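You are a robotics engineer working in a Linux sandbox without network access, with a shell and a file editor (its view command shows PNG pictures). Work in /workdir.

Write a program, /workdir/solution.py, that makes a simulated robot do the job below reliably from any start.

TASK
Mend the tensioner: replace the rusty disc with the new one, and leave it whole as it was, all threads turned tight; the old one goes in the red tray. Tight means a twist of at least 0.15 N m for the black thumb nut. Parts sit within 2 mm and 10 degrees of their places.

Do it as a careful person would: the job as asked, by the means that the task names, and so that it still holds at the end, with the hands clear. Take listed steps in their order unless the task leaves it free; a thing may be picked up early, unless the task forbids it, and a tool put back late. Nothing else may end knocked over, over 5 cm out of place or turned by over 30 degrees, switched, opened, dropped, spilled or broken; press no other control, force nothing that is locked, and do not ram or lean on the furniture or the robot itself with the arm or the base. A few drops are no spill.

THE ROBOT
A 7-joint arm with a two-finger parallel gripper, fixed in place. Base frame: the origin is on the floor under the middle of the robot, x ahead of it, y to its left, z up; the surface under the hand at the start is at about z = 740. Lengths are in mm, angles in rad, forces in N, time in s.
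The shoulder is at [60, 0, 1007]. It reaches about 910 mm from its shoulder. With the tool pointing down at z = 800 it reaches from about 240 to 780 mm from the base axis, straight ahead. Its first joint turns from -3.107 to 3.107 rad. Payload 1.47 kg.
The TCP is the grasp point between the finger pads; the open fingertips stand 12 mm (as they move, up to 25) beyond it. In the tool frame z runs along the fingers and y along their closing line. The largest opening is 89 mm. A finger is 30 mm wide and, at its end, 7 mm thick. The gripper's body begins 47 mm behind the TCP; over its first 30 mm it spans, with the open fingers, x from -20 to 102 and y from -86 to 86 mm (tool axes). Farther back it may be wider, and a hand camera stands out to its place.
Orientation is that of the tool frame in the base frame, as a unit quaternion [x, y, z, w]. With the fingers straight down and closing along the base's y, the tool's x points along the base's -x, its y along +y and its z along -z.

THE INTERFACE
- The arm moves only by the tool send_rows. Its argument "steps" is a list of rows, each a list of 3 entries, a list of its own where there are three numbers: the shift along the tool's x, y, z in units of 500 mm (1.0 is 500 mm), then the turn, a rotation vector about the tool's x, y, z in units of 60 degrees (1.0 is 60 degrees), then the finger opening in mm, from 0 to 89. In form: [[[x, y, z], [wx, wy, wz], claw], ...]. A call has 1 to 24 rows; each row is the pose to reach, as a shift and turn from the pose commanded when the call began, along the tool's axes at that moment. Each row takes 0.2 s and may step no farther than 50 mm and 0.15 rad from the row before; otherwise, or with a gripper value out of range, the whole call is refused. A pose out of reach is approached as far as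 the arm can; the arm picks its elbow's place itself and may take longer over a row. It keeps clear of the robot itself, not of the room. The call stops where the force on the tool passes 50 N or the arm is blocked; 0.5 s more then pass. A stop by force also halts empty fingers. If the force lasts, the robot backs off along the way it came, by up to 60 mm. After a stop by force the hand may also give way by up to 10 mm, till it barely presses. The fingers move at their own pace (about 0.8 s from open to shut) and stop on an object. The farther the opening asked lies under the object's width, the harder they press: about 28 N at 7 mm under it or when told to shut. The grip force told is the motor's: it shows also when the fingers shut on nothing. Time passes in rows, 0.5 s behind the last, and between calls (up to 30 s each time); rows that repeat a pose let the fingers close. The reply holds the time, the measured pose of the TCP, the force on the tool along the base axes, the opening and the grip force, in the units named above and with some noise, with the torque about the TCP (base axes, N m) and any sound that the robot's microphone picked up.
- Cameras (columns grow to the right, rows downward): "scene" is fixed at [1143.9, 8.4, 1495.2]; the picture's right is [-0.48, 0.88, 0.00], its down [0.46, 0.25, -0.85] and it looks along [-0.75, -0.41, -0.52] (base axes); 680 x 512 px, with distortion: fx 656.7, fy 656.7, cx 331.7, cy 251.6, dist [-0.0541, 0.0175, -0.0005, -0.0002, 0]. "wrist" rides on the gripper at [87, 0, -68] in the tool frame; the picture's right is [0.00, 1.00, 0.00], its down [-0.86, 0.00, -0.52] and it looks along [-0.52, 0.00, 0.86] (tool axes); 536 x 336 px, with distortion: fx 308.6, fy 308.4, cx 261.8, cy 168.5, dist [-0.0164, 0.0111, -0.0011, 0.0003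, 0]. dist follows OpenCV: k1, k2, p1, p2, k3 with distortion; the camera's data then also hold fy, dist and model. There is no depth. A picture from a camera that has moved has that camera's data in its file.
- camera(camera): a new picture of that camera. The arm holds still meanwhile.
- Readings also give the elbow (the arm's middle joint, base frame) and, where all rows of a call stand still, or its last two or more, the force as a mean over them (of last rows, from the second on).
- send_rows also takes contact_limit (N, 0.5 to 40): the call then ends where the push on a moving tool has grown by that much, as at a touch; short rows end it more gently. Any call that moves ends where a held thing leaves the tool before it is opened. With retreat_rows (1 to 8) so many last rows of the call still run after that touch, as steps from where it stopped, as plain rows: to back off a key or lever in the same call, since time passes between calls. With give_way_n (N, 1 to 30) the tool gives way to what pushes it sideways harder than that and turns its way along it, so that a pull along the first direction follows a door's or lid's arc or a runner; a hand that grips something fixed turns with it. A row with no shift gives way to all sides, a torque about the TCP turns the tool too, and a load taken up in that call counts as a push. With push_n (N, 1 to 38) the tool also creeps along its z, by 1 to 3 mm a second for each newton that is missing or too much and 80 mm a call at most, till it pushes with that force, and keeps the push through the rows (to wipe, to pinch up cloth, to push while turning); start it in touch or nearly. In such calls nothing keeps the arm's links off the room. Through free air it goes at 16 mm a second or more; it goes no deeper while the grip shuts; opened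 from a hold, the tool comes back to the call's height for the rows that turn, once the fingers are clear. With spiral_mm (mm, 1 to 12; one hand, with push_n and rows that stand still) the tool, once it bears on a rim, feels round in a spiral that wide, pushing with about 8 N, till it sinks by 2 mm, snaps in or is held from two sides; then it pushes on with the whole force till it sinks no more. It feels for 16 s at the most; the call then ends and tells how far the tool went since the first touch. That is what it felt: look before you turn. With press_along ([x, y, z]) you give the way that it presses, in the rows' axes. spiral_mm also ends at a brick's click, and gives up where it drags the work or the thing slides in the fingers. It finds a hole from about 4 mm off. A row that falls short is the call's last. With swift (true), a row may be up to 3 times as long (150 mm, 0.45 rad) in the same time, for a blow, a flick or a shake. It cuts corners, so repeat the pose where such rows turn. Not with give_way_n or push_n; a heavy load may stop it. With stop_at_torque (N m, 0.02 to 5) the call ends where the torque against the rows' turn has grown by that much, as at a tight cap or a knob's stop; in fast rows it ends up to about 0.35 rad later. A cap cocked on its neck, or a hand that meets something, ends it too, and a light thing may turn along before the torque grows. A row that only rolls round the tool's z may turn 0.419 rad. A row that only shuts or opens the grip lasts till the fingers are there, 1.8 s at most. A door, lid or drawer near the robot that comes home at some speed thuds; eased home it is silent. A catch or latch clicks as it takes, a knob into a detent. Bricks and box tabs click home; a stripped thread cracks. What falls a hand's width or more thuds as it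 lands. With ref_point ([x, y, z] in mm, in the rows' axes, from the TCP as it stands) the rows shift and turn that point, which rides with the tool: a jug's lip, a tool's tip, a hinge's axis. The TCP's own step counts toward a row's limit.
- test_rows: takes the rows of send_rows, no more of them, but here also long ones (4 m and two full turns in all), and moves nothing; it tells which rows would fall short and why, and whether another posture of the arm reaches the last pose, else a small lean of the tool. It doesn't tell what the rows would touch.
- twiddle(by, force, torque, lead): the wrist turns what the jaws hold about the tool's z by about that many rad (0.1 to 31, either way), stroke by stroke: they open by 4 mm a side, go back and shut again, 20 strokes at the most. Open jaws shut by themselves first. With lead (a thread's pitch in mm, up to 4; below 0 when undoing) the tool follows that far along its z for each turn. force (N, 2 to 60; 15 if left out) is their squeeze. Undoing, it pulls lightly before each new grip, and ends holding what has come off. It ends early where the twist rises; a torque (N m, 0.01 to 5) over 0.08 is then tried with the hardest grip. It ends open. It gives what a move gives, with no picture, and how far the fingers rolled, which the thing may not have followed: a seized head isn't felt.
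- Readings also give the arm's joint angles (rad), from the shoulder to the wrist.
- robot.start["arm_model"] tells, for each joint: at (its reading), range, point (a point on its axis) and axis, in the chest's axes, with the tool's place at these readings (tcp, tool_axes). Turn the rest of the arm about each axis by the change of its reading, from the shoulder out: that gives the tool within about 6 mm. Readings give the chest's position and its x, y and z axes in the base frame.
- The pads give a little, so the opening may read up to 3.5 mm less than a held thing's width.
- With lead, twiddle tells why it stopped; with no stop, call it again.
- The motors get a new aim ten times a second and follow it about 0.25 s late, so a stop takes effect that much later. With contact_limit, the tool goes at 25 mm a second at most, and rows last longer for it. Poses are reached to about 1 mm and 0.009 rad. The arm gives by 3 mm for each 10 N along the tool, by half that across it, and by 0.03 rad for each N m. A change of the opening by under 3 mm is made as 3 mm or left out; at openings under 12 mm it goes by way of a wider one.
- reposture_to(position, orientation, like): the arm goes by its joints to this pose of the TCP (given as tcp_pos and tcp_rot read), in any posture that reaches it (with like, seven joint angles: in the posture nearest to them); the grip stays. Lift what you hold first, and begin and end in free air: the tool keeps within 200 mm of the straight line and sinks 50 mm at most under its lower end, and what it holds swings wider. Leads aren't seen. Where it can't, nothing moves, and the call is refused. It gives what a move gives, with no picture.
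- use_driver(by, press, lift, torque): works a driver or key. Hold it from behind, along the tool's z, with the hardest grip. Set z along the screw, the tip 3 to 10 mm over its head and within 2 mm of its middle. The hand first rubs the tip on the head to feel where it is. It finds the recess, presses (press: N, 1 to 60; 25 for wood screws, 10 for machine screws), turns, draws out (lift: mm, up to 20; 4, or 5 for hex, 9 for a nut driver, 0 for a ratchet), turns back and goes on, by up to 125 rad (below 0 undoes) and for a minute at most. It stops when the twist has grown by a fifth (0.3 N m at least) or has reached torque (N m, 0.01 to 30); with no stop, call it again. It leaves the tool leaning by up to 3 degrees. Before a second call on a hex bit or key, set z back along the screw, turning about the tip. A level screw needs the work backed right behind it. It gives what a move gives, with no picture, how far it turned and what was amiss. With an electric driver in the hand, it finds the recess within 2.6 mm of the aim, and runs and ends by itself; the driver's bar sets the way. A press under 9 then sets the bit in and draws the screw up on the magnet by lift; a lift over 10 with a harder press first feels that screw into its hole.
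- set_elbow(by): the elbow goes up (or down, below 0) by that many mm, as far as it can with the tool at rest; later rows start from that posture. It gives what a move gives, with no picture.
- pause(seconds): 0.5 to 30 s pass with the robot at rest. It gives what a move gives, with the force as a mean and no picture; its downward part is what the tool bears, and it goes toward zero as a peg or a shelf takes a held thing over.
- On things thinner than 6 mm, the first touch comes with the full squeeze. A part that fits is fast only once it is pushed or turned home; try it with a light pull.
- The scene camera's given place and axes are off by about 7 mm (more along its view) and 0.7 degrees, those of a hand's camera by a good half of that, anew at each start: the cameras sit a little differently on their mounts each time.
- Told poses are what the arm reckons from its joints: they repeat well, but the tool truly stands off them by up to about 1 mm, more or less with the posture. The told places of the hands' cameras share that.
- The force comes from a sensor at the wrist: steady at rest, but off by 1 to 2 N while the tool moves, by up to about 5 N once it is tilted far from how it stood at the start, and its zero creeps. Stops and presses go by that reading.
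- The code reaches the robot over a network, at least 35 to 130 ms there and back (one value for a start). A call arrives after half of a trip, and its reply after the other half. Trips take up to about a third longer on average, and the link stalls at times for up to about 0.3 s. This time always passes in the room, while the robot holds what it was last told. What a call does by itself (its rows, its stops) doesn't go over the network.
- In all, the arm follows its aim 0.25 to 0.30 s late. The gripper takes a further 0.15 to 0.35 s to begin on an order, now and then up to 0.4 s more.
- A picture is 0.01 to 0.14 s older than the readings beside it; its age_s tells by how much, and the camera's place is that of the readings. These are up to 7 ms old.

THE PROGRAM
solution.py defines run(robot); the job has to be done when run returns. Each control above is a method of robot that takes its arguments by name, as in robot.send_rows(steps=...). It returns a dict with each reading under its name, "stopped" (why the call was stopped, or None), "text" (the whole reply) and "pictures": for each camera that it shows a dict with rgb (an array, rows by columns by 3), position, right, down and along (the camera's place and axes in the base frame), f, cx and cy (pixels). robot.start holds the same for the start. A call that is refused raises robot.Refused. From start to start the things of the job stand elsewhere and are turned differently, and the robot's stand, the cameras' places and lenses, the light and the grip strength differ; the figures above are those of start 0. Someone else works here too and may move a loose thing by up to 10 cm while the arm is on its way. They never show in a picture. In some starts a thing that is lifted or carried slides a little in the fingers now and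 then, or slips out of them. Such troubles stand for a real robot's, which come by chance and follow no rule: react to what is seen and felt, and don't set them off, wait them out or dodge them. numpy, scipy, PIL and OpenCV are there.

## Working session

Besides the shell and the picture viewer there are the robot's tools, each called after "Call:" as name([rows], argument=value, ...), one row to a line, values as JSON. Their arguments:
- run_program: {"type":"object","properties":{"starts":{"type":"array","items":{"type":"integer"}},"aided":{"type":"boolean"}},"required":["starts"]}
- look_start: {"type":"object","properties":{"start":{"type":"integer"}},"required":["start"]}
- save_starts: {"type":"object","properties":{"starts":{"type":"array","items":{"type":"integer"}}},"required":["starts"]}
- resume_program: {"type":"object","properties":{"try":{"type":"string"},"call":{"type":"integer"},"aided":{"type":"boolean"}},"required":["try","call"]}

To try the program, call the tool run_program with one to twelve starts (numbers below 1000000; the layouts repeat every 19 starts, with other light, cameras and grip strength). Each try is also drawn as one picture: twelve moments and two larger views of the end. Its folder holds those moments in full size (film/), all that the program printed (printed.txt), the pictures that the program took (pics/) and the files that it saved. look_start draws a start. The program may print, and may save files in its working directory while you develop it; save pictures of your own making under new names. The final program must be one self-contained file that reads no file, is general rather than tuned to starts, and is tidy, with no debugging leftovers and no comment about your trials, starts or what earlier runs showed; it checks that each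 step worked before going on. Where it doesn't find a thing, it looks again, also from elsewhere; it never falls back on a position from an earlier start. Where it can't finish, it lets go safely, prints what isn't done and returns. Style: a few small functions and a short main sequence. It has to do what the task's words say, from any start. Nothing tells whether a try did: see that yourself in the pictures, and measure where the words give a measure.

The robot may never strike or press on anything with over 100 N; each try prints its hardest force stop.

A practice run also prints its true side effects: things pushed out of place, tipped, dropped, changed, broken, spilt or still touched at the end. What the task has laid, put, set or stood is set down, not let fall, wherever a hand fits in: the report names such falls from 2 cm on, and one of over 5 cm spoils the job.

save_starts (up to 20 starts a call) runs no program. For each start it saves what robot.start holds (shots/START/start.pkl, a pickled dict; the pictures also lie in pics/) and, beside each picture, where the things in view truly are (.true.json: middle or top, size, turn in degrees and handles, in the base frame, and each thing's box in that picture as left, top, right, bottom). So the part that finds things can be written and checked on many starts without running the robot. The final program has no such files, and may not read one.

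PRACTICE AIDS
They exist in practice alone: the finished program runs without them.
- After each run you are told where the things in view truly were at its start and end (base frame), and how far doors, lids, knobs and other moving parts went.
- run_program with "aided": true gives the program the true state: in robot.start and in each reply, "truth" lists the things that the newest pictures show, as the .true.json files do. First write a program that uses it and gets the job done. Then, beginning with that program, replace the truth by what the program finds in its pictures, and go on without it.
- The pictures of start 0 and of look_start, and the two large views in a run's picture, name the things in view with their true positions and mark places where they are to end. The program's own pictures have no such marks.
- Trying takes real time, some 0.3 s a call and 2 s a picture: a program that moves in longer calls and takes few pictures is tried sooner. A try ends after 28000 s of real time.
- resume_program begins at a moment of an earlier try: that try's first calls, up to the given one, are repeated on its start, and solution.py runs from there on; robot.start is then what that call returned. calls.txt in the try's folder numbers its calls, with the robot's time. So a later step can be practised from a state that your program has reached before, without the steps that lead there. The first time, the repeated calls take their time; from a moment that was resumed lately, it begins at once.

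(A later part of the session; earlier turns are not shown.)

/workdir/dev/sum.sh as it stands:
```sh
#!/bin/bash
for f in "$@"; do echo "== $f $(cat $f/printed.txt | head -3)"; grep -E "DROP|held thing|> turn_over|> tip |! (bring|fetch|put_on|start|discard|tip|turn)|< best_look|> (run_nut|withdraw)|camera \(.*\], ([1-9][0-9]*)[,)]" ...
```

Call:
run_program(starts=[1,2,10,17,4,5,12,13], aided=true)

```text
start 1: the program ran to its end; ended at 467 s after 319 calls; force stops 1, the hardest at 50 N; side effects: none; picture: runs/025_start1/film.png
truly, at the start (base frame, mm): green service block middle [473.0, 326.0, 791.0], turned -64.0 degrees; disc middle [599.0, 466.0, 760.0], turned 87.0 degrees; disc middle [473.0, 326.0, 804.0], turned -64.0 degrees; brass pressure washer middle [473.0, 326.0, 810.0], turned -64.0 degrees; cone spring middle [473.0, 326.0, 822.0], turned -64.0 degrees; black thumb nut middle [473.0, 326.0, 837.0], turned -64.0 degrees; rusty disc middle [473.0, 326.0, 800.0], turned -64.0 degrees; red tray top [574.0, 166.0, 744.0], turned -115.0 degrees; red tray middle [574.0, 166.0, 751.0], turned -115.0 degrees; peg board middle [631.0, 524.0, 752.0], turned -93.0 degrees
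truly, at the end (base frame, mm): green service block middle [473.0, 326.0, 791.0], turned -64.0 degrees; disc middle [473.0, 326.0, 800.0], turned 178.0 degrees; disc middle [371.0, 270.0, 742.0], turned -52.0 degrees; brass pressure washer middle [465.0, 197.0, 744.0], turned -77.0 degrees; cone spring middle [402.0, 152.0, 748.0], turned -97.0 degrees; black thumb nut middle [405.0, 216.0, 747.0], turned 98.0 degrees; rusty disc middle [575.0, 165.0, 746.0], turned -85.0 degrees; red tray top [574.0, 166.0, 744.0], turned -115.0 degrees; red tray middle [574.0, 166.0, 751.0], turned -115.0 degrees; peg board middle [631.0, 524.0, 752.0], turned -93.0 degrees
Stopped: the arm did not get where it was sent. Not done: put on the upper disc, put on the brass washer, put on the cone spring, start the nut on its thread, run it down, tighten it, check the height of the stack.

start 2: the program ran to its end; ended at 754 s after 492 calls; force stops 0; side effects: none; picture: runs/025_start2/film.png
truly, at the start (base frame, mm): green service block middle [476.0, 396.0, 791.0], turned -139.0 degrees; disc middle [551.0, 517.0, 760.0], turned 102.0 degrees; disc middle [476.0, 396.0, 804.0], turned -139.0 degrees; brass pressure washer middle [476.0, 396.0, 810.0], turned -139.0 degrees; cone spring middle [476.0, 396.0, 822.0], turned -139.0 degrees; black thumb nut middle [476.0, 396.0, 837.0], turned -139.0 degrees; rusty disc middle [476.0, 396.0, 800.0], turned -139.0 degrees; red tray top [541.0, 176.0, 744.0], turned -53.0 degrees
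truly, at the end (base frame, mm): green service block middle [476.0, 396.0, 791.0], turned -139.0 degrees; disc middle [476.0, 396.0, 800.0], turned 169.0 degrees; disc middle [476.0, 396.0, 804.0], turned 173.0 degrees; brass pressure washer middle [476.0, 395.0, 810.0], turned -140.0 degrees; cone spring middle [476.0, 396.0, 822.0], turned -161.0 degrees; black thumb nut middle [476.0, 396.0, 837.0], turned 58.0 degrees; rusty disc middle [542.0, 174.0, 746.0], turned -163.0 degrees; red tray top [541.0, 176.0, 744.0], turned -53.0 degrees; red tray middle [541.0, 176.0, 751.0], turned -53.0 degrees; peg board middle [568.0, 583.0, 752.0], turned -78.0 degrees

start 10: the program ran to its end; ended at 789 s after 507 calls; force stops 0; side effects: none; picture: runs/025_start10/film.png
truly, at the start (base frame, mm): green service block middle [639.0, 301.0, 791.0], turned -84.0 degrees; disc middle [661.0, 426.0, 760.0], turned 80.0 degrees; disc middle [639.0, 301.0, 804.0], turned -84.0 degrees; brass pressure washer middle [639.0, 301.0, 810.0], turned -84.0 degrees; cone spring middle [639.0, 301.0, 822.0], turned -84.0 degrees; black thumb nut middle [639.0, 301.0, 837.0], turned -84.0 degrees; rusty disc middle [639.0, 301.0, 800.0], turned -84.0 degrees; red tray top [672.0, 98.0, 744.0], turned -67.0 degrees; yellow t-shirt middle [772.0, -194.0, 748.0], its own corners (two of the hem, then the upper outer ends) [[838.0, -73.0, 742.0], [831.0, -74.0, 756.0], [909.0, -174.0, 749.0], [918.0, -185.0, 750.0]], the middle of its top edge [676.0, -96.0, 763.0], 32% lying open
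truly, at the end (base frame, mm): green service block middle [639.0, 301.0, 791.0], turned -84.0 degrees; disc middle [639.0, 301.0, 800.0], turned 142.0 degrees; disc middle [638.0, 301.0, 804.0], turned -95.0 degrees; brass pressure washer middle [639.0, 301.0, 810.0], turned -153.0 degrees; cone spring middle [639.0, 300.0, 822.0], turned -86.0 degrees; black thumb nut middle [639.0, 301.0, 837.0], turned 113.0 degrees; red tray middle [672.0, 98.0, 751.0], turned -67.0 degrees; peg board middle [701.0, 480.0, 752.0], turned -100.0 degrees; tensioner leaflet middle [929.0, 324.0, 873.0], turned -100.0 degrees

start 17: the program ran to its end; ended at 799 s after 529 calls; force stops 0; side effects: none; picture: runs/025_start17/film.png
truly, at the start (base frame, mm): green service block middle [412.0, 356.0, 791.0], turned -86.0 degrees; disc middle [493.0, 478.0, 760.0], turned 120.0 degrees; disc middle [412.0, 356.0, 804.0], turned -86.0 degrees; brass pressure washer middle [412.0, 356.0, 810.0], turned -86.0 degrees; cone spring middle [412.0, 356.0, 822.0], turned -86.0 degrees; black thumb nut middle [412.0, 356.0, 837.0], turned -86.0 degrees; rusty disc middle [412.0, 356.0, 800.0], turned -86.0 degrees; red tray top [514.0, 111.0, 744.0], turned -112.0 degrees; red tray middle [514.0, 111.0, 751.0], turned -112.0 degrees; tensioner leaflet middle [772.0, 365.0, 873.0], turned -97.0 degrees
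truly, at the end (base frame, mm): green service block middle [412.0, 356.0, 791.0], turned -86.0 degrees; disc middle [328.0, 194.0, 746.0], turned -42.0 degrees; disc middle [321.0, 200.0, 742.0], turned -92.0 degrees; brass pressure washer middle [301.0, 322.0, 744.0], turned -76.0 degrees; cone spring middle [376.0, 229.0, 748.0], turned -94.0 degrees; black thumb nut middle [321.0, 262.0, 747.0], turned -161.0 degrees; rusty disc middle [516.0, 108.0, 746.0], turned 84.0 degrees; red tray top [515.0, 111.0, 744.0], turned -112.0 degrees; red tray middle [515.0, 111.0, 751.0], turned -112.0 degrees; peg board middle [488.0, 545.0, 752.0], turned -60.0 degrees
Stopped: the new disc was not found. Not done: put on the new disc, put on the upper disc, put on the brass washer, put on the cone spring, start the nut on its thread, run it down, tighten it, check the height of the stack.

start 4: the program ran to its end; ended at 853 s after 587 calls; force stops 0; side effects: none; picture: runs/025_start4/film.png
truly, at the start (base frame, mm): green service block middle [221.0, -504.0, 791.0], turned -174.0 degrees; disc middle [388.0, -473.0, 760.0], turned 0.0 degrees; disc middle [221.0, -504.0, 804.0], turned -174.0 degrees; brass pressure washer middle [221.0, -504.0, 810.0], turned -174.0 degrees; cone spring middle [221.0, -504.0, 822.0], turned -174.0 degrees; black thumb nut middle [221.0, -504.0, 837.0], turned -174.0 degrees; rusty disc middle [221.0, -504.0, 800.0], turned -174.0 degrees; red tray top [66.0, -425.0, 744.0], turned 162.0 degrees; red tray middle [66.0, -425.0, 751.0], turned 162.0 degrees; yellow t-shirt middle [-244.0, -572.0, 748.0], its own corners (two of the hem, then the upper outer ends) [[-123.0, -638.0, 742.0], [-125.0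, -631.0, 756.0], [-225.0, -709.0, 749.0], [-235.0, -718.0, 750.0]], the middle of its top edge [-147.0, -476.0, 763.0], 32% lying open; tensioner leaflet middle [281.0, -739.0, 873.0], turned 170.0 degrees
truly, at the end (base frame, mm): green service block middle [222.0, -504.0, 791.0], turned -174.0 degrees; disc middle [221.0, -505.0, 800.0], turned 19.0 degrees; disc middle [222.0, -504.0, 804.0], turned 71.0 degrees; brass pressure washer middle [222.0, -504.0, 810.0], turned 143.0 degrees; cone spring middle [222.0, -505.0, 822.0], turned -168.0 degrees; black thumb nut middle [222.0, -504.0, 837.0], turned -134.0 degrees; rusty disc middle [65.0, -426.0, 746.0], turned 170.0 degrees; red tray top [66.0, -425.0, 744.0], turned 162.0 degrees; red tray middle [66.0, -425.0, 751.0], turned 162.0 degrees; peg board middle [448.0, -503.0, 752.0], turned 180.0 degrees; tensioner leaflet middle [281.0, -739.0, 873.0], turned 170.0 degrees

start 5: the program ran to its end; ended at 938 s after 656 calls; force stops 0; side effects: none; picture: runs/025_start5/film.png
truly, at the start (base frame, mm): green service block middle [502.0, 175.0, 791.0], turned -66.0 degrees; disc middle [472.0, 316.0, 760.0], turned 89.0 degrees; disc middle [502.0, 175.0, 804.0], turned -66.0 degrees; brass pressure washer middle [502.0, 175.0, 810.0], turned -66.0 degrees; cone spring middle [502.0, 175.0, 822.0], turned -66.0 degrees; black thumb nut middle [502.0, 175.0, 837.0], turned -66.0 degrees; rusty disc middle [502.0, 175.0, 800.0], turned -66.0 degrees; red tray top [524.0, -9.0, 744.0], turned -98.0 degrees; peg board middle [503.0, 375.0, 752.0], turned -91.0 degrees; red tray middle [524.0, -9.0, 751.0], turned -98.0 degrees; tensioner leaflet middle [775.0, 228.0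, 873.0], turned -108.0 degrees
truly, at the end (base frame, mm): green service block middle [502.0, 175.0, 791.0], turned -67.0 degrees; disc middle [502.0, 176.0, 800.0], turned -86.0 degrees; disc middle [502.0, 176.0, 804.0], turned -121.0 degrees; brass pressure washer middle [502.0, 176.0, 810.0], turned -51.0 degrees; cone spring middle [502.0, 176.0, 822.0], turned -69.0 degrees; black thumb nut middle [502.0, 175.0, 837.0], turned -142.0 degrees; rusty disc middle [525.0, -10.0, 746.0], turned -91.0 degrees; red tray top [525.0, -9.0, 744.0], turned -98.0 degrees; red tray middle [525.0, -9.0, 751.0], turned -98.0 degrees; peg board middle [503.0, 375.0, 752.0], turned -91.0 degrees; tensioner leaflet middle [775.0, 228.0, 873.0], turned -108.0 degrees

start 12: the program ran to its end; ended at 730 s after 493 calls; force stops 0; side effects: none; picture: runs/025_start12/film.png
truly, at the start (base frame, mm): green service block middle [588.0, 226.0, 791.0], turned -101.0 degrees; disc middle [517.0, 366.0, 760.0], turned 111.0 degrees; disc middle [588.0, 226.0, 804.0], turned -101.0 degrees; brass pressure washer middle [588.0, 226.0, 810.0], turned -101.0 degrees; cone spring middle [588.0, 226.0, 822.0], turned -101.0 degrees; black thumb nut middle [588.0, 226.0, 837.0], turned -101.0 degrees; rusty disc middle [588.0, 226.0, 800.0], turned -101.0 degrees; red tray top [500.0, 46.0, 744.0], turned -92.0 degrees; red tray middle [500.0, 46.0, 751.0], turned -92.0 degrees; yellow t-shirt middle [622.0, -244.0, 748.0], its own corners (two of the hem, then the upper outer ends) [[688.0, -123.0, 742.0], [681.0, -124.0, 756.0], [759.0, -224.0, 749.0], [768.0, -235.0, 750.0]], the middle of its top edge [526.0, -147.0, 763.0], 32% lying open
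truly, at the end (base frame, mm): green service block middle [589.0, 226.0, 791.0], turned -101.0 degrees; disc middle [589.0, 226.0, 800.0], turned 146.0 degrees; disc middle [589.0, 226.0, 804.0], turned -103.0 degrees; brass pressure washer middle [589.0, 226.0, 810.0], turned -160.0 degrees; cone spring middle [589.0, 225.0, 822.0], turned -168.0 degrees; black thumb nut middle [589.0, 226.0, 837.0], turned 32.0 degrees; rusty disc middle [503.0, 45.0, 746.0], turned 176.0 degrees; red tray top [500.0, 46.0, 744.0], turned -92.0 degrees; red tray middle [500.0, 46.0, 751.0], turned -92.0 degrees; peg board middle [524.0, 432.0, 752.0], turned -69.0 degrees; tensioner leaflet middle [780.0, 170.0, 873.0], turned -97.0 degrees

start 13: the program ran to its end; ended at 883 s after 600 calls; force stops 0; side effects: none; picture: runs/025_start13/film.png
truly, at the start (base frame, mm): green service block middle [651.0, 191.0, 791.0], turned -64.0 degrees; disc middle [626.0, 324.0, 760.0], turned 100.0 degrees; disc middle [651.0, 191.0, 804.0], turned -64.0 degrees; brass pressure washer middle [651.0, 191.0, 810.0], turned -64.0 degrees; cone spring middle [651.0, 191.0, 822.0], turned -64.0 degrees; black thumb nut middle [651.0, 191.0, 837.0], turned -64.0 degrees; rusty disc middle [651.0, 191.0, 800.0], turned -64.0 degrees; red tray top [581.0, 10.0, 744.0], turned -112.0 degrees; yellow t-shirt middle [722.0, -294.0, 748.0], its own corners (two of the hem, then the upper outer ends) [[788.0, -173.0, 742.0], [781.0, -175.0, 756.0], [859.0, -275.0, 749.0], [868.0, -285.0, 750.0]], the middle of its top edge [626.0, -197.0, 763.0], 32% lying open; red tray middle [581.0, 10.0, 751.0], turned -112.0 degrees
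truly, at the end (base frame, mm): green service block middle [652.0, 191.0, 791.0], turned -64.0 degrees; disc middle [652.0, 191.0, 800.0], turned 93.0 degrees; disc middle [652.0, 191.0, 804.0], turned -96.0 degrees; brass pressure washer middle [652.0, 191.0, 810.0], turned -66.0 degrees; cone spring middle [652.0, 190.0, 822.0], turned -50.0 degrees; black thumb nut middle [652.0, 191.0, 837.0], turned 179.0 degrees; rusty disc middle [581.0, 9.0, 746.0], turned -80.0 degrees; red tray top [581.0, 10.0, 744.0], turned -112.0 degrees; red tray middle [581.0, 10.0, 751.0], turned -112.0 degrees; peg board middle [645.0, 389.0, 752.0], turned -80.0 degrees; tensioner leaflet middle [908.0, 160.0, 873.0], turned -78.0 degrees
```

```bash
cd /workdir; dev/sum.sh runs/025_* | grep -v "run_nut\|withdraw\|turn_over\|! fetch Missed $" | sed -E 's/ axis 0.0 0.0//' | cut -c1-90
```

```text
== runs/025_start1 Stopped: the arm did not get where it was sent. Not done: put on the up
 135.8 DROP thumb nut
 161.7 < best_look thumb nut 
 206.2 DROP cone spring
 232.2 < best_look cone spring 
 356.9 DROP new disc
 383.9 < best_look new disc 
 451.2 ! bring Unfinished the arm did not get where it was sent
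== runs/025_start10 
 196.2 DROP brass washer
 224.1 < best_look brass washer 
 335.9 DROP new disc
 366.4 < best_look new disc 
 392.6 #245 send_ 22 contact=5 slip
 392.6 ! put_on Missed the new disc has slipped
 446.5 DROP upper disc
 456.0 #285 camera ('disc', [440.0, 382.0, 742.0], 180)
 473.4 < best_look upper disc 
 519.7 < best_look brass washer 
 542.8 DROP brass washer
 569.7 < best_look brass washer 
== runs/025_start12 
 163.1 DROP cone spring
 188.7 < best_look cone spring 
 282.9 DROP rusty disc
 308.7 < best_look rusty disc 
 425.1 DROP brass washer
 450.9 < best_look brass washer 
 495.8 < best_look cone spring 
 517.7 DROP cone spring
 543.8 < best_look cone spring 
== runs/025_start13 
 154.1 DROP thumb nut
 162.8 #104 camera ('black', [421.0, 156.0, 747.0], 180, 30)
 180.1 < best_look thumb nut tips 2 
 225.5 > tip thumb nut [440.3 124. 739.9] 1.57
 250.5 > tip thumb nut [443.1 115.5 739.9] 1.57
 300.5 < best_look thumb nut 
 343.3 DROP cone spring
 368.9 < best_look cone spring 
 414.3 DROP brass washer
 440.1 < best_look brass washer 
 573.7 DROP upper disc
 582.4 #385 camera ('disc', [396.0, 218.0, 742.0], 180)
 598.5 < best_look upper disc 
 643.0 < best_look brass washer 
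 690.9 < best_look cone spring 
 733.4 < best_look thumb nut 
== runs/025_start17 Stopped: the new disc was not found. Not done: put on the new disc, pu
 147.4 DROP thumb nut
 156.2 #104 camera ('black', [389.0, 133.0, 747.0], 180, 94)
 173.4 < best_look thumb nut tips 2 
 218.4 > tip thumb nut [341.5 232.3 739.8] 1.57
 243.7 > tip thumb nut [347.2 225.4 739.8] 1.57
 292.5 < best_look thumb nut 
 401.4 DROP rusty disc
 427.5 < best_look rusty disc 
 492.8 DROP new disc
 519.1 < best_look new disc 
 535.8 ! fetch Missed the new disc has slipped
 561.9 < best_look upper disc tips 1 
 595.1 < best_look upper disc tips 1 
 649.3 > tip new disc [314.6 210. 739.8] 1.83
 795.0 ! fetch Unfinished the new disc was not found
 795.0 ! bring Unfinished the new disc was not found
== runs/025_start2 
 169.3 DROP cone spring
 196.4 < best_look cone spring 
 269.4 DROP upper disc
 279.2 #175 camera ('disc', [337.0, 176.0, 742.0], 180) ('rusty', [476.0, 395.0, 800.0], 0
 296.6 < best_look upper disc 
 383.5 DROP new disc
 411.7 < best_look new disc 
 424.0 #273 send_ 13 contact=12 slip
 424.0 ! fetch Missed the new disc has slipped
 444.4 < best_look new disc 
 491.6 < best_look upper disc 
 569.3 < best_look cone spring 
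== runs/025_start4 
 264.9 DROP new disc
 291.1 < best_look new disc 
 341.7 DROP upper disc
 350.1 #233 camera ('disc', [289.0, -235.0, 742.0], 180)
 366.2 < best_look upper disc 
 383.9 #259 send_ 12 slip
 383.9 ! put_on Missed the upper disc has slipped
 387.7 #263 camera ('disc', [269.0, -433.0, 742.0], 180)
 403.9 < best_look upper disc 
 453.5 DROP brass washer
 477.9 < best_look brass washer 
 558.6 DROP thumb nut
 563.6 ! start_thread Missed dropped
 584.9 < best_look thumb nut tips 2 
 628.8 > tip thumb nut [ 191.5 -302.7 739.9] 1.57
 653.7 > tip thumb nut [ 183.2 -306.3 739.9] 1.57
 703.1 < best_look thumb nut 
== runs/025_start5 
 147.2 DROP thumb nut
 173.1 < best_look thumb nut 
 260.6 DROP upper disc
 269.4 #181 camera ('disc', [377.0, 1.0, 742.0], 180)
 285.4 < best_look upper disc 
 398.7 < best_look upper disc 
 481.5 DROP cone spring
 507.3 < best_look cone spring 
 532.7 < best_look cone spring 
 557.8 < best_look cone spring 
 583.0 < best_look cone spring 
 625.2 < best_look thumb nut 
 646.4 DROP thumb nut
 651.0 ! start_thread Missed dropped
 671.8 < best_look thumb nut tips 2 
 716.5 > tip thumb nut [366.6 122. 739.7] 1.57
 741.5 > tip thumb nut [369.9 113.7 739.7] 1.57
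 791.1 < best_look thumb nut 
```

```bash
cd /workdir; ls; ls runs | tail -15; wc -l dev/main.py; sed -n 1,330p dev/main.py
```

```text
dev
pics
runs
shots
solution.py
start0
023_start1
023_start10
023_start17
023_start2
023_start6
023_start8
024_start17
025_start1
025_start10
025_start12
025_start13
025_start17
025_start2
025_start4
025_start5
869 dev/main.py
"""Mend the thread tensioner: take it apart, swap the rusty disc for the new one and build it up again.

Lengths are in mm and angles in rad. The place of a part is the middle of its underside.
A rim is an arc round an upright axis: radius, height, first and last angle (degrees from the side that
faces the camera) and a number of samples, negative where there should be no edge.
A tint is log red/green, log blue/green and log brightness, each relative to the table.
"""
from contextlib import suppress
from functools import partial
from itertools import chain, product
from typing import NamedTuple

import cv2
import numpy as np
from scipy.optimize import least_squares
from scipy.spatial.transform import Rotation


class Part(NamedTuple):
    name: str
    width: float
    height: float
    seat: float  # height of its place on the stud over the table
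    grip: float  # height of the fingertips over that place when it is taken off
    tint: tuple
    rims: tuple
    rough: float = 0.  # the least roughness of its face in a picture
    least: float = 1.  # the least score of its rims in a picture
    axis: tuple = (0, 0, 1)
    tips: tuple = ()  # the angles by which it has to be tipped over to stand as it should


def on_its_side(part, least, radius, stations, arc, count):
    """The looks of a part that lies on its side, for all headings."""
    rims = tuple((radius, station, -arc, arc, count) for station in stations)
    return [part._replace(height=part.width, rims=rims, least=least, axis=(np.cos(heading), np.sin(heading), 0),
                          tips=(np.pi / 2,)) for heading in np.arange(10) * np.pi / 10]


DOME = ((14, 1, 0, 345, 28), (4.2, 4, 0, 330, 12))
NUT = Part('thumb nut', 26, 14, 96, 2, (-.05, .01, -.6),
           ((12.6, 14, 90, 270, 20), (12.5, 2, -70, 70, 14), (4.2, 14, 0, 330, 10)))
SPRING = Part('cone spring', 19, 16, 74, 1.5, (-.04, .01, -.4),
              ((4.7, 15.3, 0, 340, 18), (9.4, .3, -90, 90, 10), (6.5, 14.2, 90, 270, 8), (9, 15.2, 90, 270, -8)),
              rough=.07, least=.8)
WASHER = Part('brass washer', 22, 8, 66, 1.5, (.15, -.65, .1),
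              ((10.6, 8, 0, 345, 24), (10.9, .5, -70, 70, 10), (4.2, 8, 0, 330, 10)))
UPPER = Part('upper disc', 28, 4, 62, .7, (-.12, .08, -.75),
             ((13.8, 3.5, 0, 345, 28), (7.4, 3, -80, 80, 6), (3.3, 2, 0, 330, 10)))
RUSTY = Part('rusty disc', 28, 4, 58, -3, (.38, -.42, -.55), DOME, least=.8)
NEW = Part('new disc', 28, 4, 58, -3, (-.01, .04, .3), DOME)
STACK = (NUT, SPRING, WASHER, UPPER)

HUB_UP = ((12.6, 11, 90, 270, 20), (12.6, .3, -70, 70, 14), (4.2, 14, 0, 330, 10), (7.5, 14, -90, 90, 8))
BASE_UP = ((9.3, 15, 0, 345, 20), (7.3, 15, 0, 345, 12), (4.7, .7, 110, 250, 6))
FALLEN = {  # how each part may look after a fall; the two steel discs differ only in the way they lie
    NUT: [NUT, NUT._replace(rims=HUB_UP, least=.75, tips=(np.pi / 2,) * 2),
          *on_its_side(NUT, .75, 12.6, (-5.5, 5.5), 100, 16)],
    SPRING: [SPRING, SPRING._replace(rims=BASE_UP, least=.85, tips=(np.pi / 2,) * 2),
             *on_its_side(SPRING, .5, 9, np.arange(-6, 7, 1.5), 60, 5)],
    WASHER: [WASHER, *on_its_side(WASHER, .6, 10.8, (-4, 4), 100, 16)],
    UPPER: [UPPER, NEW._replace(least=.65, tips=(1.83,))],
    NEW: [NEW._replace(least=.65), UPPER._replace(tips=(1.83,))],
    RUSTY: [RUSTY]}

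STUD_TOP, NUT_TOP = 102, 104
FLANGE = ((15.9, 32.4, -100, 100, 30),)
NUT_FACE = ((13, NUT_TOP, 90, 270, 24), (4.1, NUT_TOP, 0, 330, 12), (2.1, STUD_TOP, 0, 315, 8))
GREY, GREEN, RED, WOOD = (0, 0, -.1), (-.19, -.06, -.35), (.7, -.03, -.6), (.14, -.2, 0)
SUPPORTS = ((GREY, 0), (RED, 4), (WOOD, 8), (WOOD, 18), (GREEN, 30))  # table, tray, board, peg, block

UP = np.array([0., 0., 1.])
SHOULDER = np.array([60., 0., 1007.])
FINGERTIPS = np.array([0., 0., 24.5])
TABLE_Z = 740.
CLEAR, HIGH = 125, 200  # heights of the fingertips over the table for travelling and for looking round
ROLL = 2.3  # the wrist works between -ROLL and ROLL; at either end the camera is on the robot's side
MOST_LEAN, FLAT = .5, 1.19  # leans of the hand for reaching far and for tipping a part over
LEAD = ROLL / np.pi  # how far the nut goes along its 1 mm thread in one stroke of the wrist
TIGHT = .17  # N m: the twist asked for, with a margin


class Unfinished(Exception):
    """A step could not be done."""


class Missed(Unfinished):
    """A part is not where it was meant to be and has to be fetched again."""


# Geometry

def level(angle):
    return np.stack([np.cos(angle), np.sin(angle), 0 * angle], -1)


def square(half, step):
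    ticks = np.arange(-half, half + step / 2, step)
    return np.stack(np.meshgrid(ticks, ticks, [0.]), -1)[:, :, 0]


def circle(radius, count):
    return radius * level(np.arange(count) * 2 * np.pi / count)


def at_height(point, z):
    return np.array([point[0], point[1], z])


def apart(a, b):
    return np.linalg.norm((a - b)[..., :2], axis=-1)


def bearing(point):
    return np.arctan2(point[1], point[0] - SHOULDER[0])


def tool_axes(point, roll, lean):
    """The tool pointing down over a point; at roll 0 its camera is outward and a lean points it outward."""
    return Rotation.from_euler('ZY', [bearing(point) + np.pi - roll, np.pi + lean]).as_matrix()


def reach(z, lean=0.):
    """How far out from the shoulder the fingertips get at this height."""
    wrist_up = z - SHOULDER[2] + 271 * np.cos(lean) - 76 * np.sin(lean)
    return np.sqrt(622 ** 2 - wrist_up ** 2) + 76 * np.cos(lean) + 271 * np.sin(lean)


def within_reach(point, lean=0.):
    return point - max(0, apart(point, SHOULDER) - reach(point[2], lean)) * level(bearing(point))


# Seeing

class View:
    """A picture with the pose of its camera."""

    def __init__(self, picture, mount=np.zeros(6)):
        self.picture = picture
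        tone = cv2.GaussianBlur(np.log(picture['rgb'].astype(np.float32) + 12), (0, 0), .7)
        self.slopes = [cv2.Sobel(tone, -1, dx, 1 - dx, scale=1 / 8) for dx in (1, 0)]
        tint = cv2.GaussianBlur(tone, (0, 0), .8) @ np.float32([[1, 0, 0], [-1, -1, 1], [0, 1, 0]])
        self.tint = tint - np.median(tint, (0, 1))
        self.remount(mount)

    def remount(self, mount):
        """Correct the told camera pose by a shift and a turn in the camera's own axes."""
        axes = np.array([self.picture[key] for key in ('right', 'down', 'along')])
        self.origin = self.picture['position'] + mount[:3] @ axes
        self.axes = Rotation.from_rotvec(mount[3:6]).as_matrix() @ axes
        return self

    def pixels(self, points):
        lens = self.picture
        k1, k2, p1, p2, k3 = lens['dist']
        seen = (points - self.origin) @ self.axes.T
        x, y = (np.clip(seen[..., k] / np.maximum(seen[..., 2], 1), -1.3, 1.3) for k in (0, 1))
        r = x * x + y * y
        swell = 1 + r * (k1 + r * (k2 + r * k3)) + 2 * p1 * y + 2 * p2 * x
        return np.stack([lens['cx'] + lens['f'] * (x * swell + p2 * r),
                         lens['cy'] + lens['fy'] * (y * swell + p1 * r)], -1)

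    def behind(self, point, z):
        """The point at height z on the same line of sight."""
        return self.origin + (point - self.origin) * (z - self.origin[2]) / (point[2] - self.origin[2])

    def read(self, image, points, outside=0.):
        """The image's values at a two-dimensional array of points."""
        return cv2.remap(image, self.pixels(points).astype(np.float32), None, cv2.INTER_LINEAR,
                         borderValue=(outside,) * 4)

    def tints(self, points):
        return self.read(self.tint, points, outside=3.)

    def roughness(self, points):
        return np.linalg.norm([self.read(slope, points, outside=.1) for slope in self.slopes], axis=(0, -1))

    def match(self, places, rims, axis=UP):
        """How well the picture's edges follow the rims, for each of the places. Lying rims rest on the widest."""
        radius, height, angle, sign = np.array([(r, h, a, np.sign(n)) for r, h, first, last, n in rims
                                                for a in np.radians(np.linspace(first, last, abs(n)))]).T
        side = np.cross(axis, self.origin - places)
        side /= np.linalg.norm(side, axis=-1, keepdims=True)
        frames = np.stack([np.cross(side, axis), side, 0 * side], 1)
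        centres = places[:, None] + np.outer(height, axis) + radius.max() * (1 - axis[2]) * UP
        points = centres + radius[:, None] * level(angle) @ frames
        run = self.pixels(points + .1 * level(angle + np.pi / 2) @ frames) - self.pixels(points)
        run /= np.linalg.norm(run, axis=-1, keepdims=True) + 1e-9
        du, dv = (self.read(slope, points) for slope in self.slopes)
        across = np.linalg.norm(du * run[..., 1:] - dv * run[..., :1], axis=-1)
        along = np.linalg.norm(du * run[..., :1] + dv * run[..., 1:], axis=-1)
        return np.log1p(np.maximum(across - along, 0) / .05) @ sign / np.sum(sign > 0)

    def fit(self, place, rims, span, axis=UP):
        """The best place for the rims within span of a guess, and how well they match there."""
        for half, step in ((span, .6), (.6, .2), (.2, .1)):
            places = place + square(half, step).reshape(-1, 3)
            scores = self.match(places, rims, axis)
            place = places[scores.argmax()]
        return place, scores.max()


def unlike(tints, tint):
    """Distance between tints; up to 1 they count as the same."""
    slack = .06 + .25 * np.hypot(*tint[:2])
    return np.linalg.norm((tints - tint) / [slack, slack, .8], axis=-1)


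def face_unlike(view, part, places):
    """How far the picture differs from the part's looks where its face would be, for a grid of places."""
    ring = circle(.34 * part.width, 12)
    ring -= .6 * np.outer(ring @ part.axis, part.axis)
    face = [places + point for point in ring + min(part.height, 9) * UP]
    tint, rough = (np.median([read(points) for points in face], 0) for read in (view.tints, view.roughness))
    return unlike(tint, part.tint) + 30 * np.maximum(part.rough - rough, 0)


def is_table(view, points):
    tints = view.tints(points)
    return (unlike(tints, GREY) < 1) & (tints[..., 2] < .4) & (view.roughness(points) < .07)


def is_bare(views, points):
    return np.any([is_table(view, points) for view in views], 0)


def find_box(view, tint, size, guess, span):
    """The middle of a box of this tint and outline that stands on the table within span of a guess, or None."""
    grid = guess + square(span + size[1], 3)
    mask = np.uint8(unlike(view.tints(grid), tint) < 1)
    mask = cv2.morphologyEx(mask, cv2.MORPH_OPEN, np.ones((3, 3)))
    best, least = None, .6
    for outline in cv2.findContours(mask, cv2.RETR_EXTERNAL, cv2.CHAIN_APPROX_SIMPLE)[0]:
        middle, sides, _ = cv2.minAreaRect(outline)
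        place = grid[0, 0] + 3 * np.array([*middle, 0])
        misfit = np.abs(np.log(3 * (np.sort(sides) + 1) / size)).max()
        misfit += max(0, .6 - is_table(view, place + circle(size[1], 40)[None]).mean())
        if misfit < least and apart(place, guess) < span:
            best, least = place, misfit
    return best


def find_block(view, guess, span=150):
    """The middle of the block's underside; the guess lies on the table too."""
    place = find_box(view, GREEN, (85, 105), guess + 24 * UP, span)
    return None if place is None else place - 24 * UP


def find_tray(view, guess, span):
    """The middle of the tray's floor; the guess lies on the table."""
    place = find_box(view, RED, (103, 133), guess + 15 * UP, span)
    return None if place is None else place - 11 * UP


def find_stud(view, guess):
    """The foot of the stud's axis on the table, near a guess or wherever the block now is, or None."""
    place, score = view.fit(guess, FLANGE, 4)
    if score < 1.75 and (block := find_block(view, guess)) is not None:
        place, score = view.fit(block, FLANGE, 9)
    return place if score >= 1.75 else None


def judge(view, part, guess, stud):
    """Fit a part to the support whose tint lies round the guess; gives its place and a score."""
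    middle = guess + part.height / 2 * UP
    around = middle + circle(part.width / 2 + 10, 32)[None]
    tints = view.tints(around)[0]
    tint = np.median(tints, 0)
    supports = [support for support, _ in SUPPORTS if support != GREEN or apart(guess, stud) < 90]
    support = min(supports, key=lambda support: unlike(tint, support))
    guesses = [view.behind(middle, stud[2] + height + part.height / 2) - part.height / 2 * UP
               for other, height in SUPPORTS if other == support]
    fits = [view.fit(place, part.rims, 2.4, part.axis) for place in guesses]
    place, score = max(fits, key=lambda fit: fit[1] - .025 * abs(fit[0][2] - guess[2]))
    doubts = (face_unlike(view, part, place[None, None]).item() - .8, unlike(tint, support) - .8,
              3 * (tint[2] - .35), 10 * (np.median(view.roughness(around)) - .04),
              1.5 * (np.mean(unlike(tints, tint) > .7) - .15))
    return place, score - np.maximum(doubts, 0).sum()


def find_part(view, part, guess, span, stud, others):
    """The place of a loose part within span of a guess and not in line with other things, or None."""
    grid = guess + square(span, np.clip(span / 40, .8, 1.8))
    possible = face_unlike(view, part, grid) < 1.3
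    for other in [*others, *(stud + height * UP for height in range(30, STUD_TOP, 12))]:
        possible &= apart(grid, view.behind(other, guess[2] + part.height / 2)) > 20
    places, found = grid[possible], []
    if len(places):
        batches = np.array_split(places, 1 + len(places) // 5000)
        scores = np.concatenate([view.match(batch, part.rims, part.axis) for batch in batches])
        while len(found) < 8 and scores.max() > .4:
            best = places[scores.argmax()]
            found.append(judge(view, part, best, stud))
            scores[apart(places, best) < 12] = 0
    place, score = max(found, key=lambda fit: fit[1], default=(None, 0))
    return place if score > part.least else None


def best_look(views, looks, place):
    """The look that fits a part best in all the views together."""
    places = place + square(7, .5).reshape(-1, 3)

    def score(look):
        scores = [view.match(places, look.rims, look.axis) - np.maximum(face_unlike(view, look, places[None]), .8)
                  for view in views]
        return np.mean(scores, 0).max() - look.least

    return max(looks, key=score)


def search(name, find, views):
    """The first place that find gives for one of the views, with that view."""
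    for view in views:
        if (place := find(view)) is not None:
            return place, view
    raise Unfinished(f'the {name} was not found')


def calibrate(views, mount, stud, span):
    """Fit the camera's mounting error and the stud's axis to views of the whole tensioner."""
    marks = []
    for view in views:
        top, _ = view.remount(mount).fit(stud, NUT_FACE, span)
        foot, _ = view.fit(top, FLANGE, 5)
        marks += [(view, height, view.pixels(place + height * UP)) for place, height in ((top, NUT_TOP), (foot, 32))]
    spread = np.array([3.5, 3.5, 3.5, .006, .006, .006, 1, 1])

    def errors(x):
        axis = stud + [*x[6:], 0]
        misses = [view.remount(x * spread).pixels(axis + height * UP) - pixel for view, height, pixel in marks]
```

```bash
cd /workdir; sed -n 330,620p dev/main.py
```

```text
        misses = [view.remount(x * spread).pixels(axis + height * UP) - pixel for view, height, pixel in marks]
        return np.concatenate([2 * np.ravel(misses), x[:6]])

    result = least_squares(errors, np.r_[mount, 0, 0] / spread, loss='soft_l1')
    if np.median(np.abs(result.fun)) > 2:
        raise Unfinished('the pictures of the tensioner do not agree')
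    return (result.x * spread)[:6], stud + [*result.x[6:], 0]


def parking_spots(views, stud):
    """Places on the bare table for the parts, close to the block and on the robot's side of it."""
    grid = stud + square(300, 3)
    room = 3 * cv2.distanceTransform(np.uint8(is_bare(views, grid)), cv2.DIST_L2, 5)
    out = apart(grid, SHOULDER)
    cost = np.maximum(apart(grid, stud), 130) + .6 * out - 1.5 * np.minimum(room, 75)
    cost[(room < 42) | (apart(grid, stud) < 115) | (out < 320) | (out > reach(stud[2] + CLEAR))] = np.inf
    spots = []
    while np.isfinite(cost.min()) and len(spots) < 8:
        spots.append(grid.reshape(-1, 3)[cost.argmin()])
        cost[apart(grid, spots[-1]) < 62] = np.inf
    return spots


def tipping_spot(views, stud):
    """The place and the roll of the wrist that leave most bare table under a hand that leans far both ways."""
    strip = square(75, 2.5) * [3, 1, 0] - [60, 0, 0]
    weights = np.where((np.abs(strip) < [150, 50, 1]).all(-1), 1, .1)

    def cost(choice):
        points = choice[0] + strip @ tool_axes(*choice, 0).T
        return np.average(~is_bare(views, points), weights=weights) + np.exp(-apart(points, stud).min() / 20)

    places = [at_height(SHOULDER, stud[2]) + out * level(bearing(stud) + aside)
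              for out in (435, 400, 365, 330) for aside in np.arange(-1, 1.05, .1)]
    return min(product(places, (-np.pi / 2, np.pi / 2)), key=cost)


def clear_rolls(view, part, place, stud, lean):
    """Rolls of the wrist for gripping a loose part, first those with most room for the fingers and the hand."""
    across, along = np.meshgrid(np.linspace(-19, 19, 13), part.width / 2 + np.linspace(5, 22, 7))
    fingers = np.concatenate([np.stack([across, side * along, 0 * along], -1) for side in (1, -1)])
    support = np.median(view.tints(place + circle(part.width / 2 + 12, 32)[None])[0], 0)

    def cost(roll):
        axes = tool_axes(place, roll, 0)
        points = place + fingers @ axes.T
        in_view = apart(points, view.behind(place + part.height * UP, place[2])) > part.width / 2 + 3
        taken = (unlike(view.tints(points), support) > 1) | (view.roughness(points) > .1)
        x, y, _ = (stud - place) @ axes
        over_stud = -55 < x < 135 and abs(y) < 115 and place[2] < stud[2] + 40
        end_on = abs(axes[:, 1] @ part.axis)
        return 20 * np.mean(taken & in_view) + 10 * over_stud + 40 * end_on + .1 * abs(roll + ROLL) + .3 * np.cos(roll)

    return sorted((0, -.4, .4) if lean else np.linspace(-ROLL, ROLL, 17), key=cost)


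# Moving

class Arm:
    """Moves a working point: the middle between the fingertips, or the place of the part that they hold."""

    def __init__(self, robot):
        self.robot, self.reading = robot, robot.start
        self.offset, self.load, self.opening, self.lean = FINGERTIPS, None, 89., 0.
        self.adopt_measured_pose()

    @property
    def point(self):
        return self.tcp + self.axes @ self.offset

    def measured(self):
        return np.array(self.reading['tcp_pos']), Rotation.from_quat(self.reading['tcp_rot']).as_matrix()

    def adopt_measured_pose(self):
        self.tcp, self.axes = self.measured()
        closing = np.arctan2(-self.axes[0, 1], self.axes[1, 1])
        self.roll = (bearing(self.point) - closing) % (2 * np.pi) - np.pi

    def stand(self, point):
        """Take up the working posture."""
        axes = tool_axes(point, -ROLL, 0)
        tcp = point - axes @ self.offset
        self.reading = self.robot.reposture_to(position=list(tcp), like=[bearing(point), 0, 0, 1.9, 0, 1.25, -ROLL],
                                               orientation=list(Rotation.from_matrix(axes).as_quat()))
        self.tcp, self.axes, self.roll = tcp, axes, -ROLL

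    def rest(self):
        self.reading = self.robot.pause(seconds=.5)
        self.check_load()

    def hold(self, part, place):
        tcp, axes = self.measured()
        self.load, self.offset = part, (place - tcp) @ axes

    def check_load(self):
        if self.load and self.reading['gripper_width'] < self.load.width - 8:
            raise Missed(f'the {self.load.name} has slipped')

    def shut(self, part):
        with suppress(Unfinished):
            self.move(opening=part.width - 11)
        return abs(self.reading['gripper_width'] - part.width) < 2

    def release(self, part):
        self.load, self.offset = None, FINGERTIPS
        self.move(opening=part.width + 11)

    def move(self, point=None, roll=None, lean=None, opening=None, step=45., **limit):
        """Go straight to a pose; what is left out stays as it is. False if the limit stopped it short."""
        start = np.r_[self.point, self.roll, self.lean]
        goal = np.r_[self.point if point is None else point, self.roll if roll is None else roll,
                     self.lean if lean is None else lean]
        self.opening = self.opening if opening is None else opening
        way = goal - start
        turn = abs(way[3]) + abs(way[4]) + abs(bearing(goal) - bearing(start))
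        upright = np.allclose([*way[:2], *self.offset[:2], *self.axes[:2, 2], goal[4]], 0)
        only_rolls = upright and abs(way[2]) < .2 * abs(way[3])
        count = int(np.ceil(max(np.linalg.norm(way[:3]) / step, turn / (.4 if only_rolls else .13), 1)))
        poses = np.linspace(start, goal, count + 1)[1:]
        return all(self.follow(poses[first:first + 23], limit) for first in range(0, count, 23))

    def follow(self, poses, limit):
        rows = []
        for pose in poses:
            axes = tool_axes(pose, *pose[3:])
            tcp = pose[:3] - axes @ self.offset
            turn = Rotation.from_matrix(self.axes.T @ axes).as_rotvec()
            turn[2] += 2 * np.pi * np.round((pose[3] - self.roll - turn[2]) / (2 * np.pi))
            rows.append([list((tcp - self.tcp) @ self.axes / 500), list(turn / (np.pi / 3)), self.opening])
        self.reading = self.robot.send_rows(steps=rows, **limit)
        stopped = self.reading['stopped'] or ''
        self.tcp, self.axes, self.roll, self.lean = tcp, axes, pose[3], pose[4]
        if "row's line" in stopped:
            self.tcp = at_height(tcp, self.reading['tcp_pos'][2])
        astray = np.linalg.norm(self.tcp - self.reading['tcp_pos']) > 8
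        if astray or stopped and "row's line" not in stopped:
            self.adopt_measured_pose()
        self.check_load()
        if (astray or stopped) and not (stopped and limit):
            raise Unfinished('the arm did not get where it was sent')
        return not stopped

    def feel(self, z, force, step=2.):
        """Go straight up or down to a height. False if a force stopped it short."""
        step = max(step, abs(z - self.point[2]) / 22)
        return self.move(at_height(self.point, z), step=step, contact_limit=force)


# The job

class Job:
    def __init__(self, robot):
        self.robot, self.arm = robot, Arm(robot)
        self.mount = np.zeros(6)
        self.stud = self.tray = at_height(self.arm.point, TABLE_Z)  # the stud's axis at the table's height
        self.fitted = {RUSTY, *STACK}
        self.places, self.spots = {}, []
        self.looks = {}  # for each part that has fallen, the ways it may lie

    @property
    def table_z(self):
        return self.stud[2]

    def look(self):
        self.arm.rest()
        return View(self.robot.camera(camera='wrist')['pictures']['wrist'], self.mount)

    def rise(self):
        if self.arm.point[2] < self.table_z + CLEAR - 3:
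            self.arm.move(at_height(self.arm.point, self.table_z + CLEAR), step=15)

    def travel(self, over, height=CLEAR, roll=-ROLL, lean=0., opening=None):
        """Go over a place, as far as the arm reaches, keeping above the stud."""
        arm = self.arm
        self.rise()
        if abs(roll - arm.roll) > 1.3:
            if arm.lean:
                arm.move(within_reach(arm.point), lean=0.)
            arm.move(roll=roll)
        arm.move(within_reach(at_height(over, self.table_z + height), lean), roll, lean, opening,
                 step=25 if arm.load else 45)

    def look_from(self, over, height, rolls):
        for roll in rolls:
            self.travel(over, height, roll)
            yield self.look()

    def look_round(self, near, height=CLEAR + 25):
        """Views from over a place, and then from all round higher up."""
        opening = None if self.arm.load else 89
        self.travel(near, height, opening=opening)
        yield self.look()
        for over in (near, self.stud, *self.spots[:2]):
            yield from self.look_from(over, HIGH, (-1.6, 1.6, ROLL, 0, -ROLL))

    def find(self, view, part, guess, span):
        others = [place + other.height / 2 * UP for other, place in self.places.items() if other is not part]
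        places = (find_part(view, look, guess, span, self.stud, others) for look in self.looks.get(part, [part]))
        return next((place for place in places if place is not None), None)

    def locate(self, part, near, views):
        """Find a loose part. A place counts once it is seen from two sides, which rules out printed pictures."""
        sightings = [near]

        def confirm(view):
            for sighting in sightings:
                place = self.find(view, part, sighting, 4)
                if place is not None and apart(view.behind(place, sighting[2]), sighting) < 5:
                    return place
            for guess, span in ((near, 110), (at_height(view.origin, near[2]), 340)):
                place = self.find(view, part, guess, span)
                if place is not None and apart(place, SHOULDER) < reach(self.table_z + CLEAR, MOST_LEAN):
                    sightings.append(place)
            return None

        self.places[part], view = search(part.name, confirm, chain(views, self.look_round(near)))
        return view

    def find_tensioner(self):
        """Look for the block where the scene camera shows it, or else all round; gives the view of it."""
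        middle = at_height(SHOULDER, self.table_z)
        lookouts = [(middle + 500 * level(angle), 330) for angle in (0, .8, 1.6, -.8, -1.6)]
        if (guess := find_block(View(self.robot.start['pictures']['scene']), middle, 800)) is not None:
            lookouts.insert(0, (guess, 150))
        for guess, span in lookouts:
            self.arm.stand(middle + 400 * level(bearing(guess)) + 275 * UP)
            view = self.look()
            if (block := find_block(view, guess, span)) is not None:
                self.stud = block
                return view
        raise Unfinished('the tensioner was not found')

    def touch_nut(self):
        """The height of the nut's top, by touch."""
        self.travel(self.stud, roll=self.arm.roll, opening=16)
        self.arm.move(self.stud + (NUT_TOP + 12) * UP)
        if self.arm.feel(self.table_z + NUT_TOP - 12, 3, step=1.3):
            raise Unfinished('the thumb nut was not felt where it was seen')
        z = self.arm.point[2] - .9
        self.arm.move(self.arm.point + 6 * UP)
        return z

    def survey(self):
        """Measure the stud, the table's height and the camera's mount; find the tray, the new disc and room."""
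        first = self.find_tensioner()
        self.stud, _ = search('block', lambda view: find_block(view, self.stud), self.look_round(self.stud, HIGH - 20))
        views = []
        for height, rolls, span in ((HIGH - 20, (-ROLL, 0, ROLL), 20), (CLEAR, (ROLL, 0, -ROLL), 6)):
            views += self.look_from(self.stud, height, rolls)
            self.mount, self.stud = calibrate(views, self.mount, self.stud, span)
        self.stud = at_height(self.stud, self.touch_nut() - NUT_TOP)
        self.mount, self.stud = calibrate([*views, self.look()], self.mount, self.stud, 4)
        views = [view.remount(self.mount) for view in (first, *views)]
        self.spots = parking_spots(views, self.stud)
        if len(self.spots) < len(STACK):
            raise Unfinished('there is no room on the table for the parts')
        self.tray, _ = search('red tray', lambda view: find_tray(view, self.stud, 400),
                              chain(views, self.look_round(self.stud)))
        self.locate(NEW, self.stud + 18 * UP, views)

    def go_over_stud(self, roll=-ROLL, lean=0., opening=None):
        """Come to stand over the stud, wherever the block now is; gives the view from there."""
        for _ in range(4):
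            self.travel(self.stud, CLEAR, roll, lean, opening)
            view = self.look()
            stud = find_stud(view, self.stud)
            if stud is None:
                stud, _ = search('stud', lambda view: find_stud(view, self.stud), self.look_round(self.stud))
            steady, self.stud = apart(stud, self.stud) < 2, stud
            if steady:
                return view
        raise Unfinished('the block does not stay in its place')

    def regrip_nut(self, height, roll):
        self.arm.release(NUT)
        self.arm.move(self.stud + (height + NUT.grip) * UP, step=15)
        self.arm.move(roll=roll)
        if not self.arm.shut(NUT):
            raise Missed('the thumb nut is not between the fingers')

    def pull_nut(self, height):
        """Give the gripped nut a light pull; True if it comes off."""
        if not self.arm.feel(self.arm.point[2] + 9, 4, step=1):
            return False
        self.arm.hold(NUT, self.stud + (height + 9) * UP)
        self.fitted.remove(NUT)
        return True

    def unscrew_nut(self):
        """Turn the nut stroke by stroke until a light pull takes it off."""
        arm, height = self.arm, NUT_TOP - NUT.height
```

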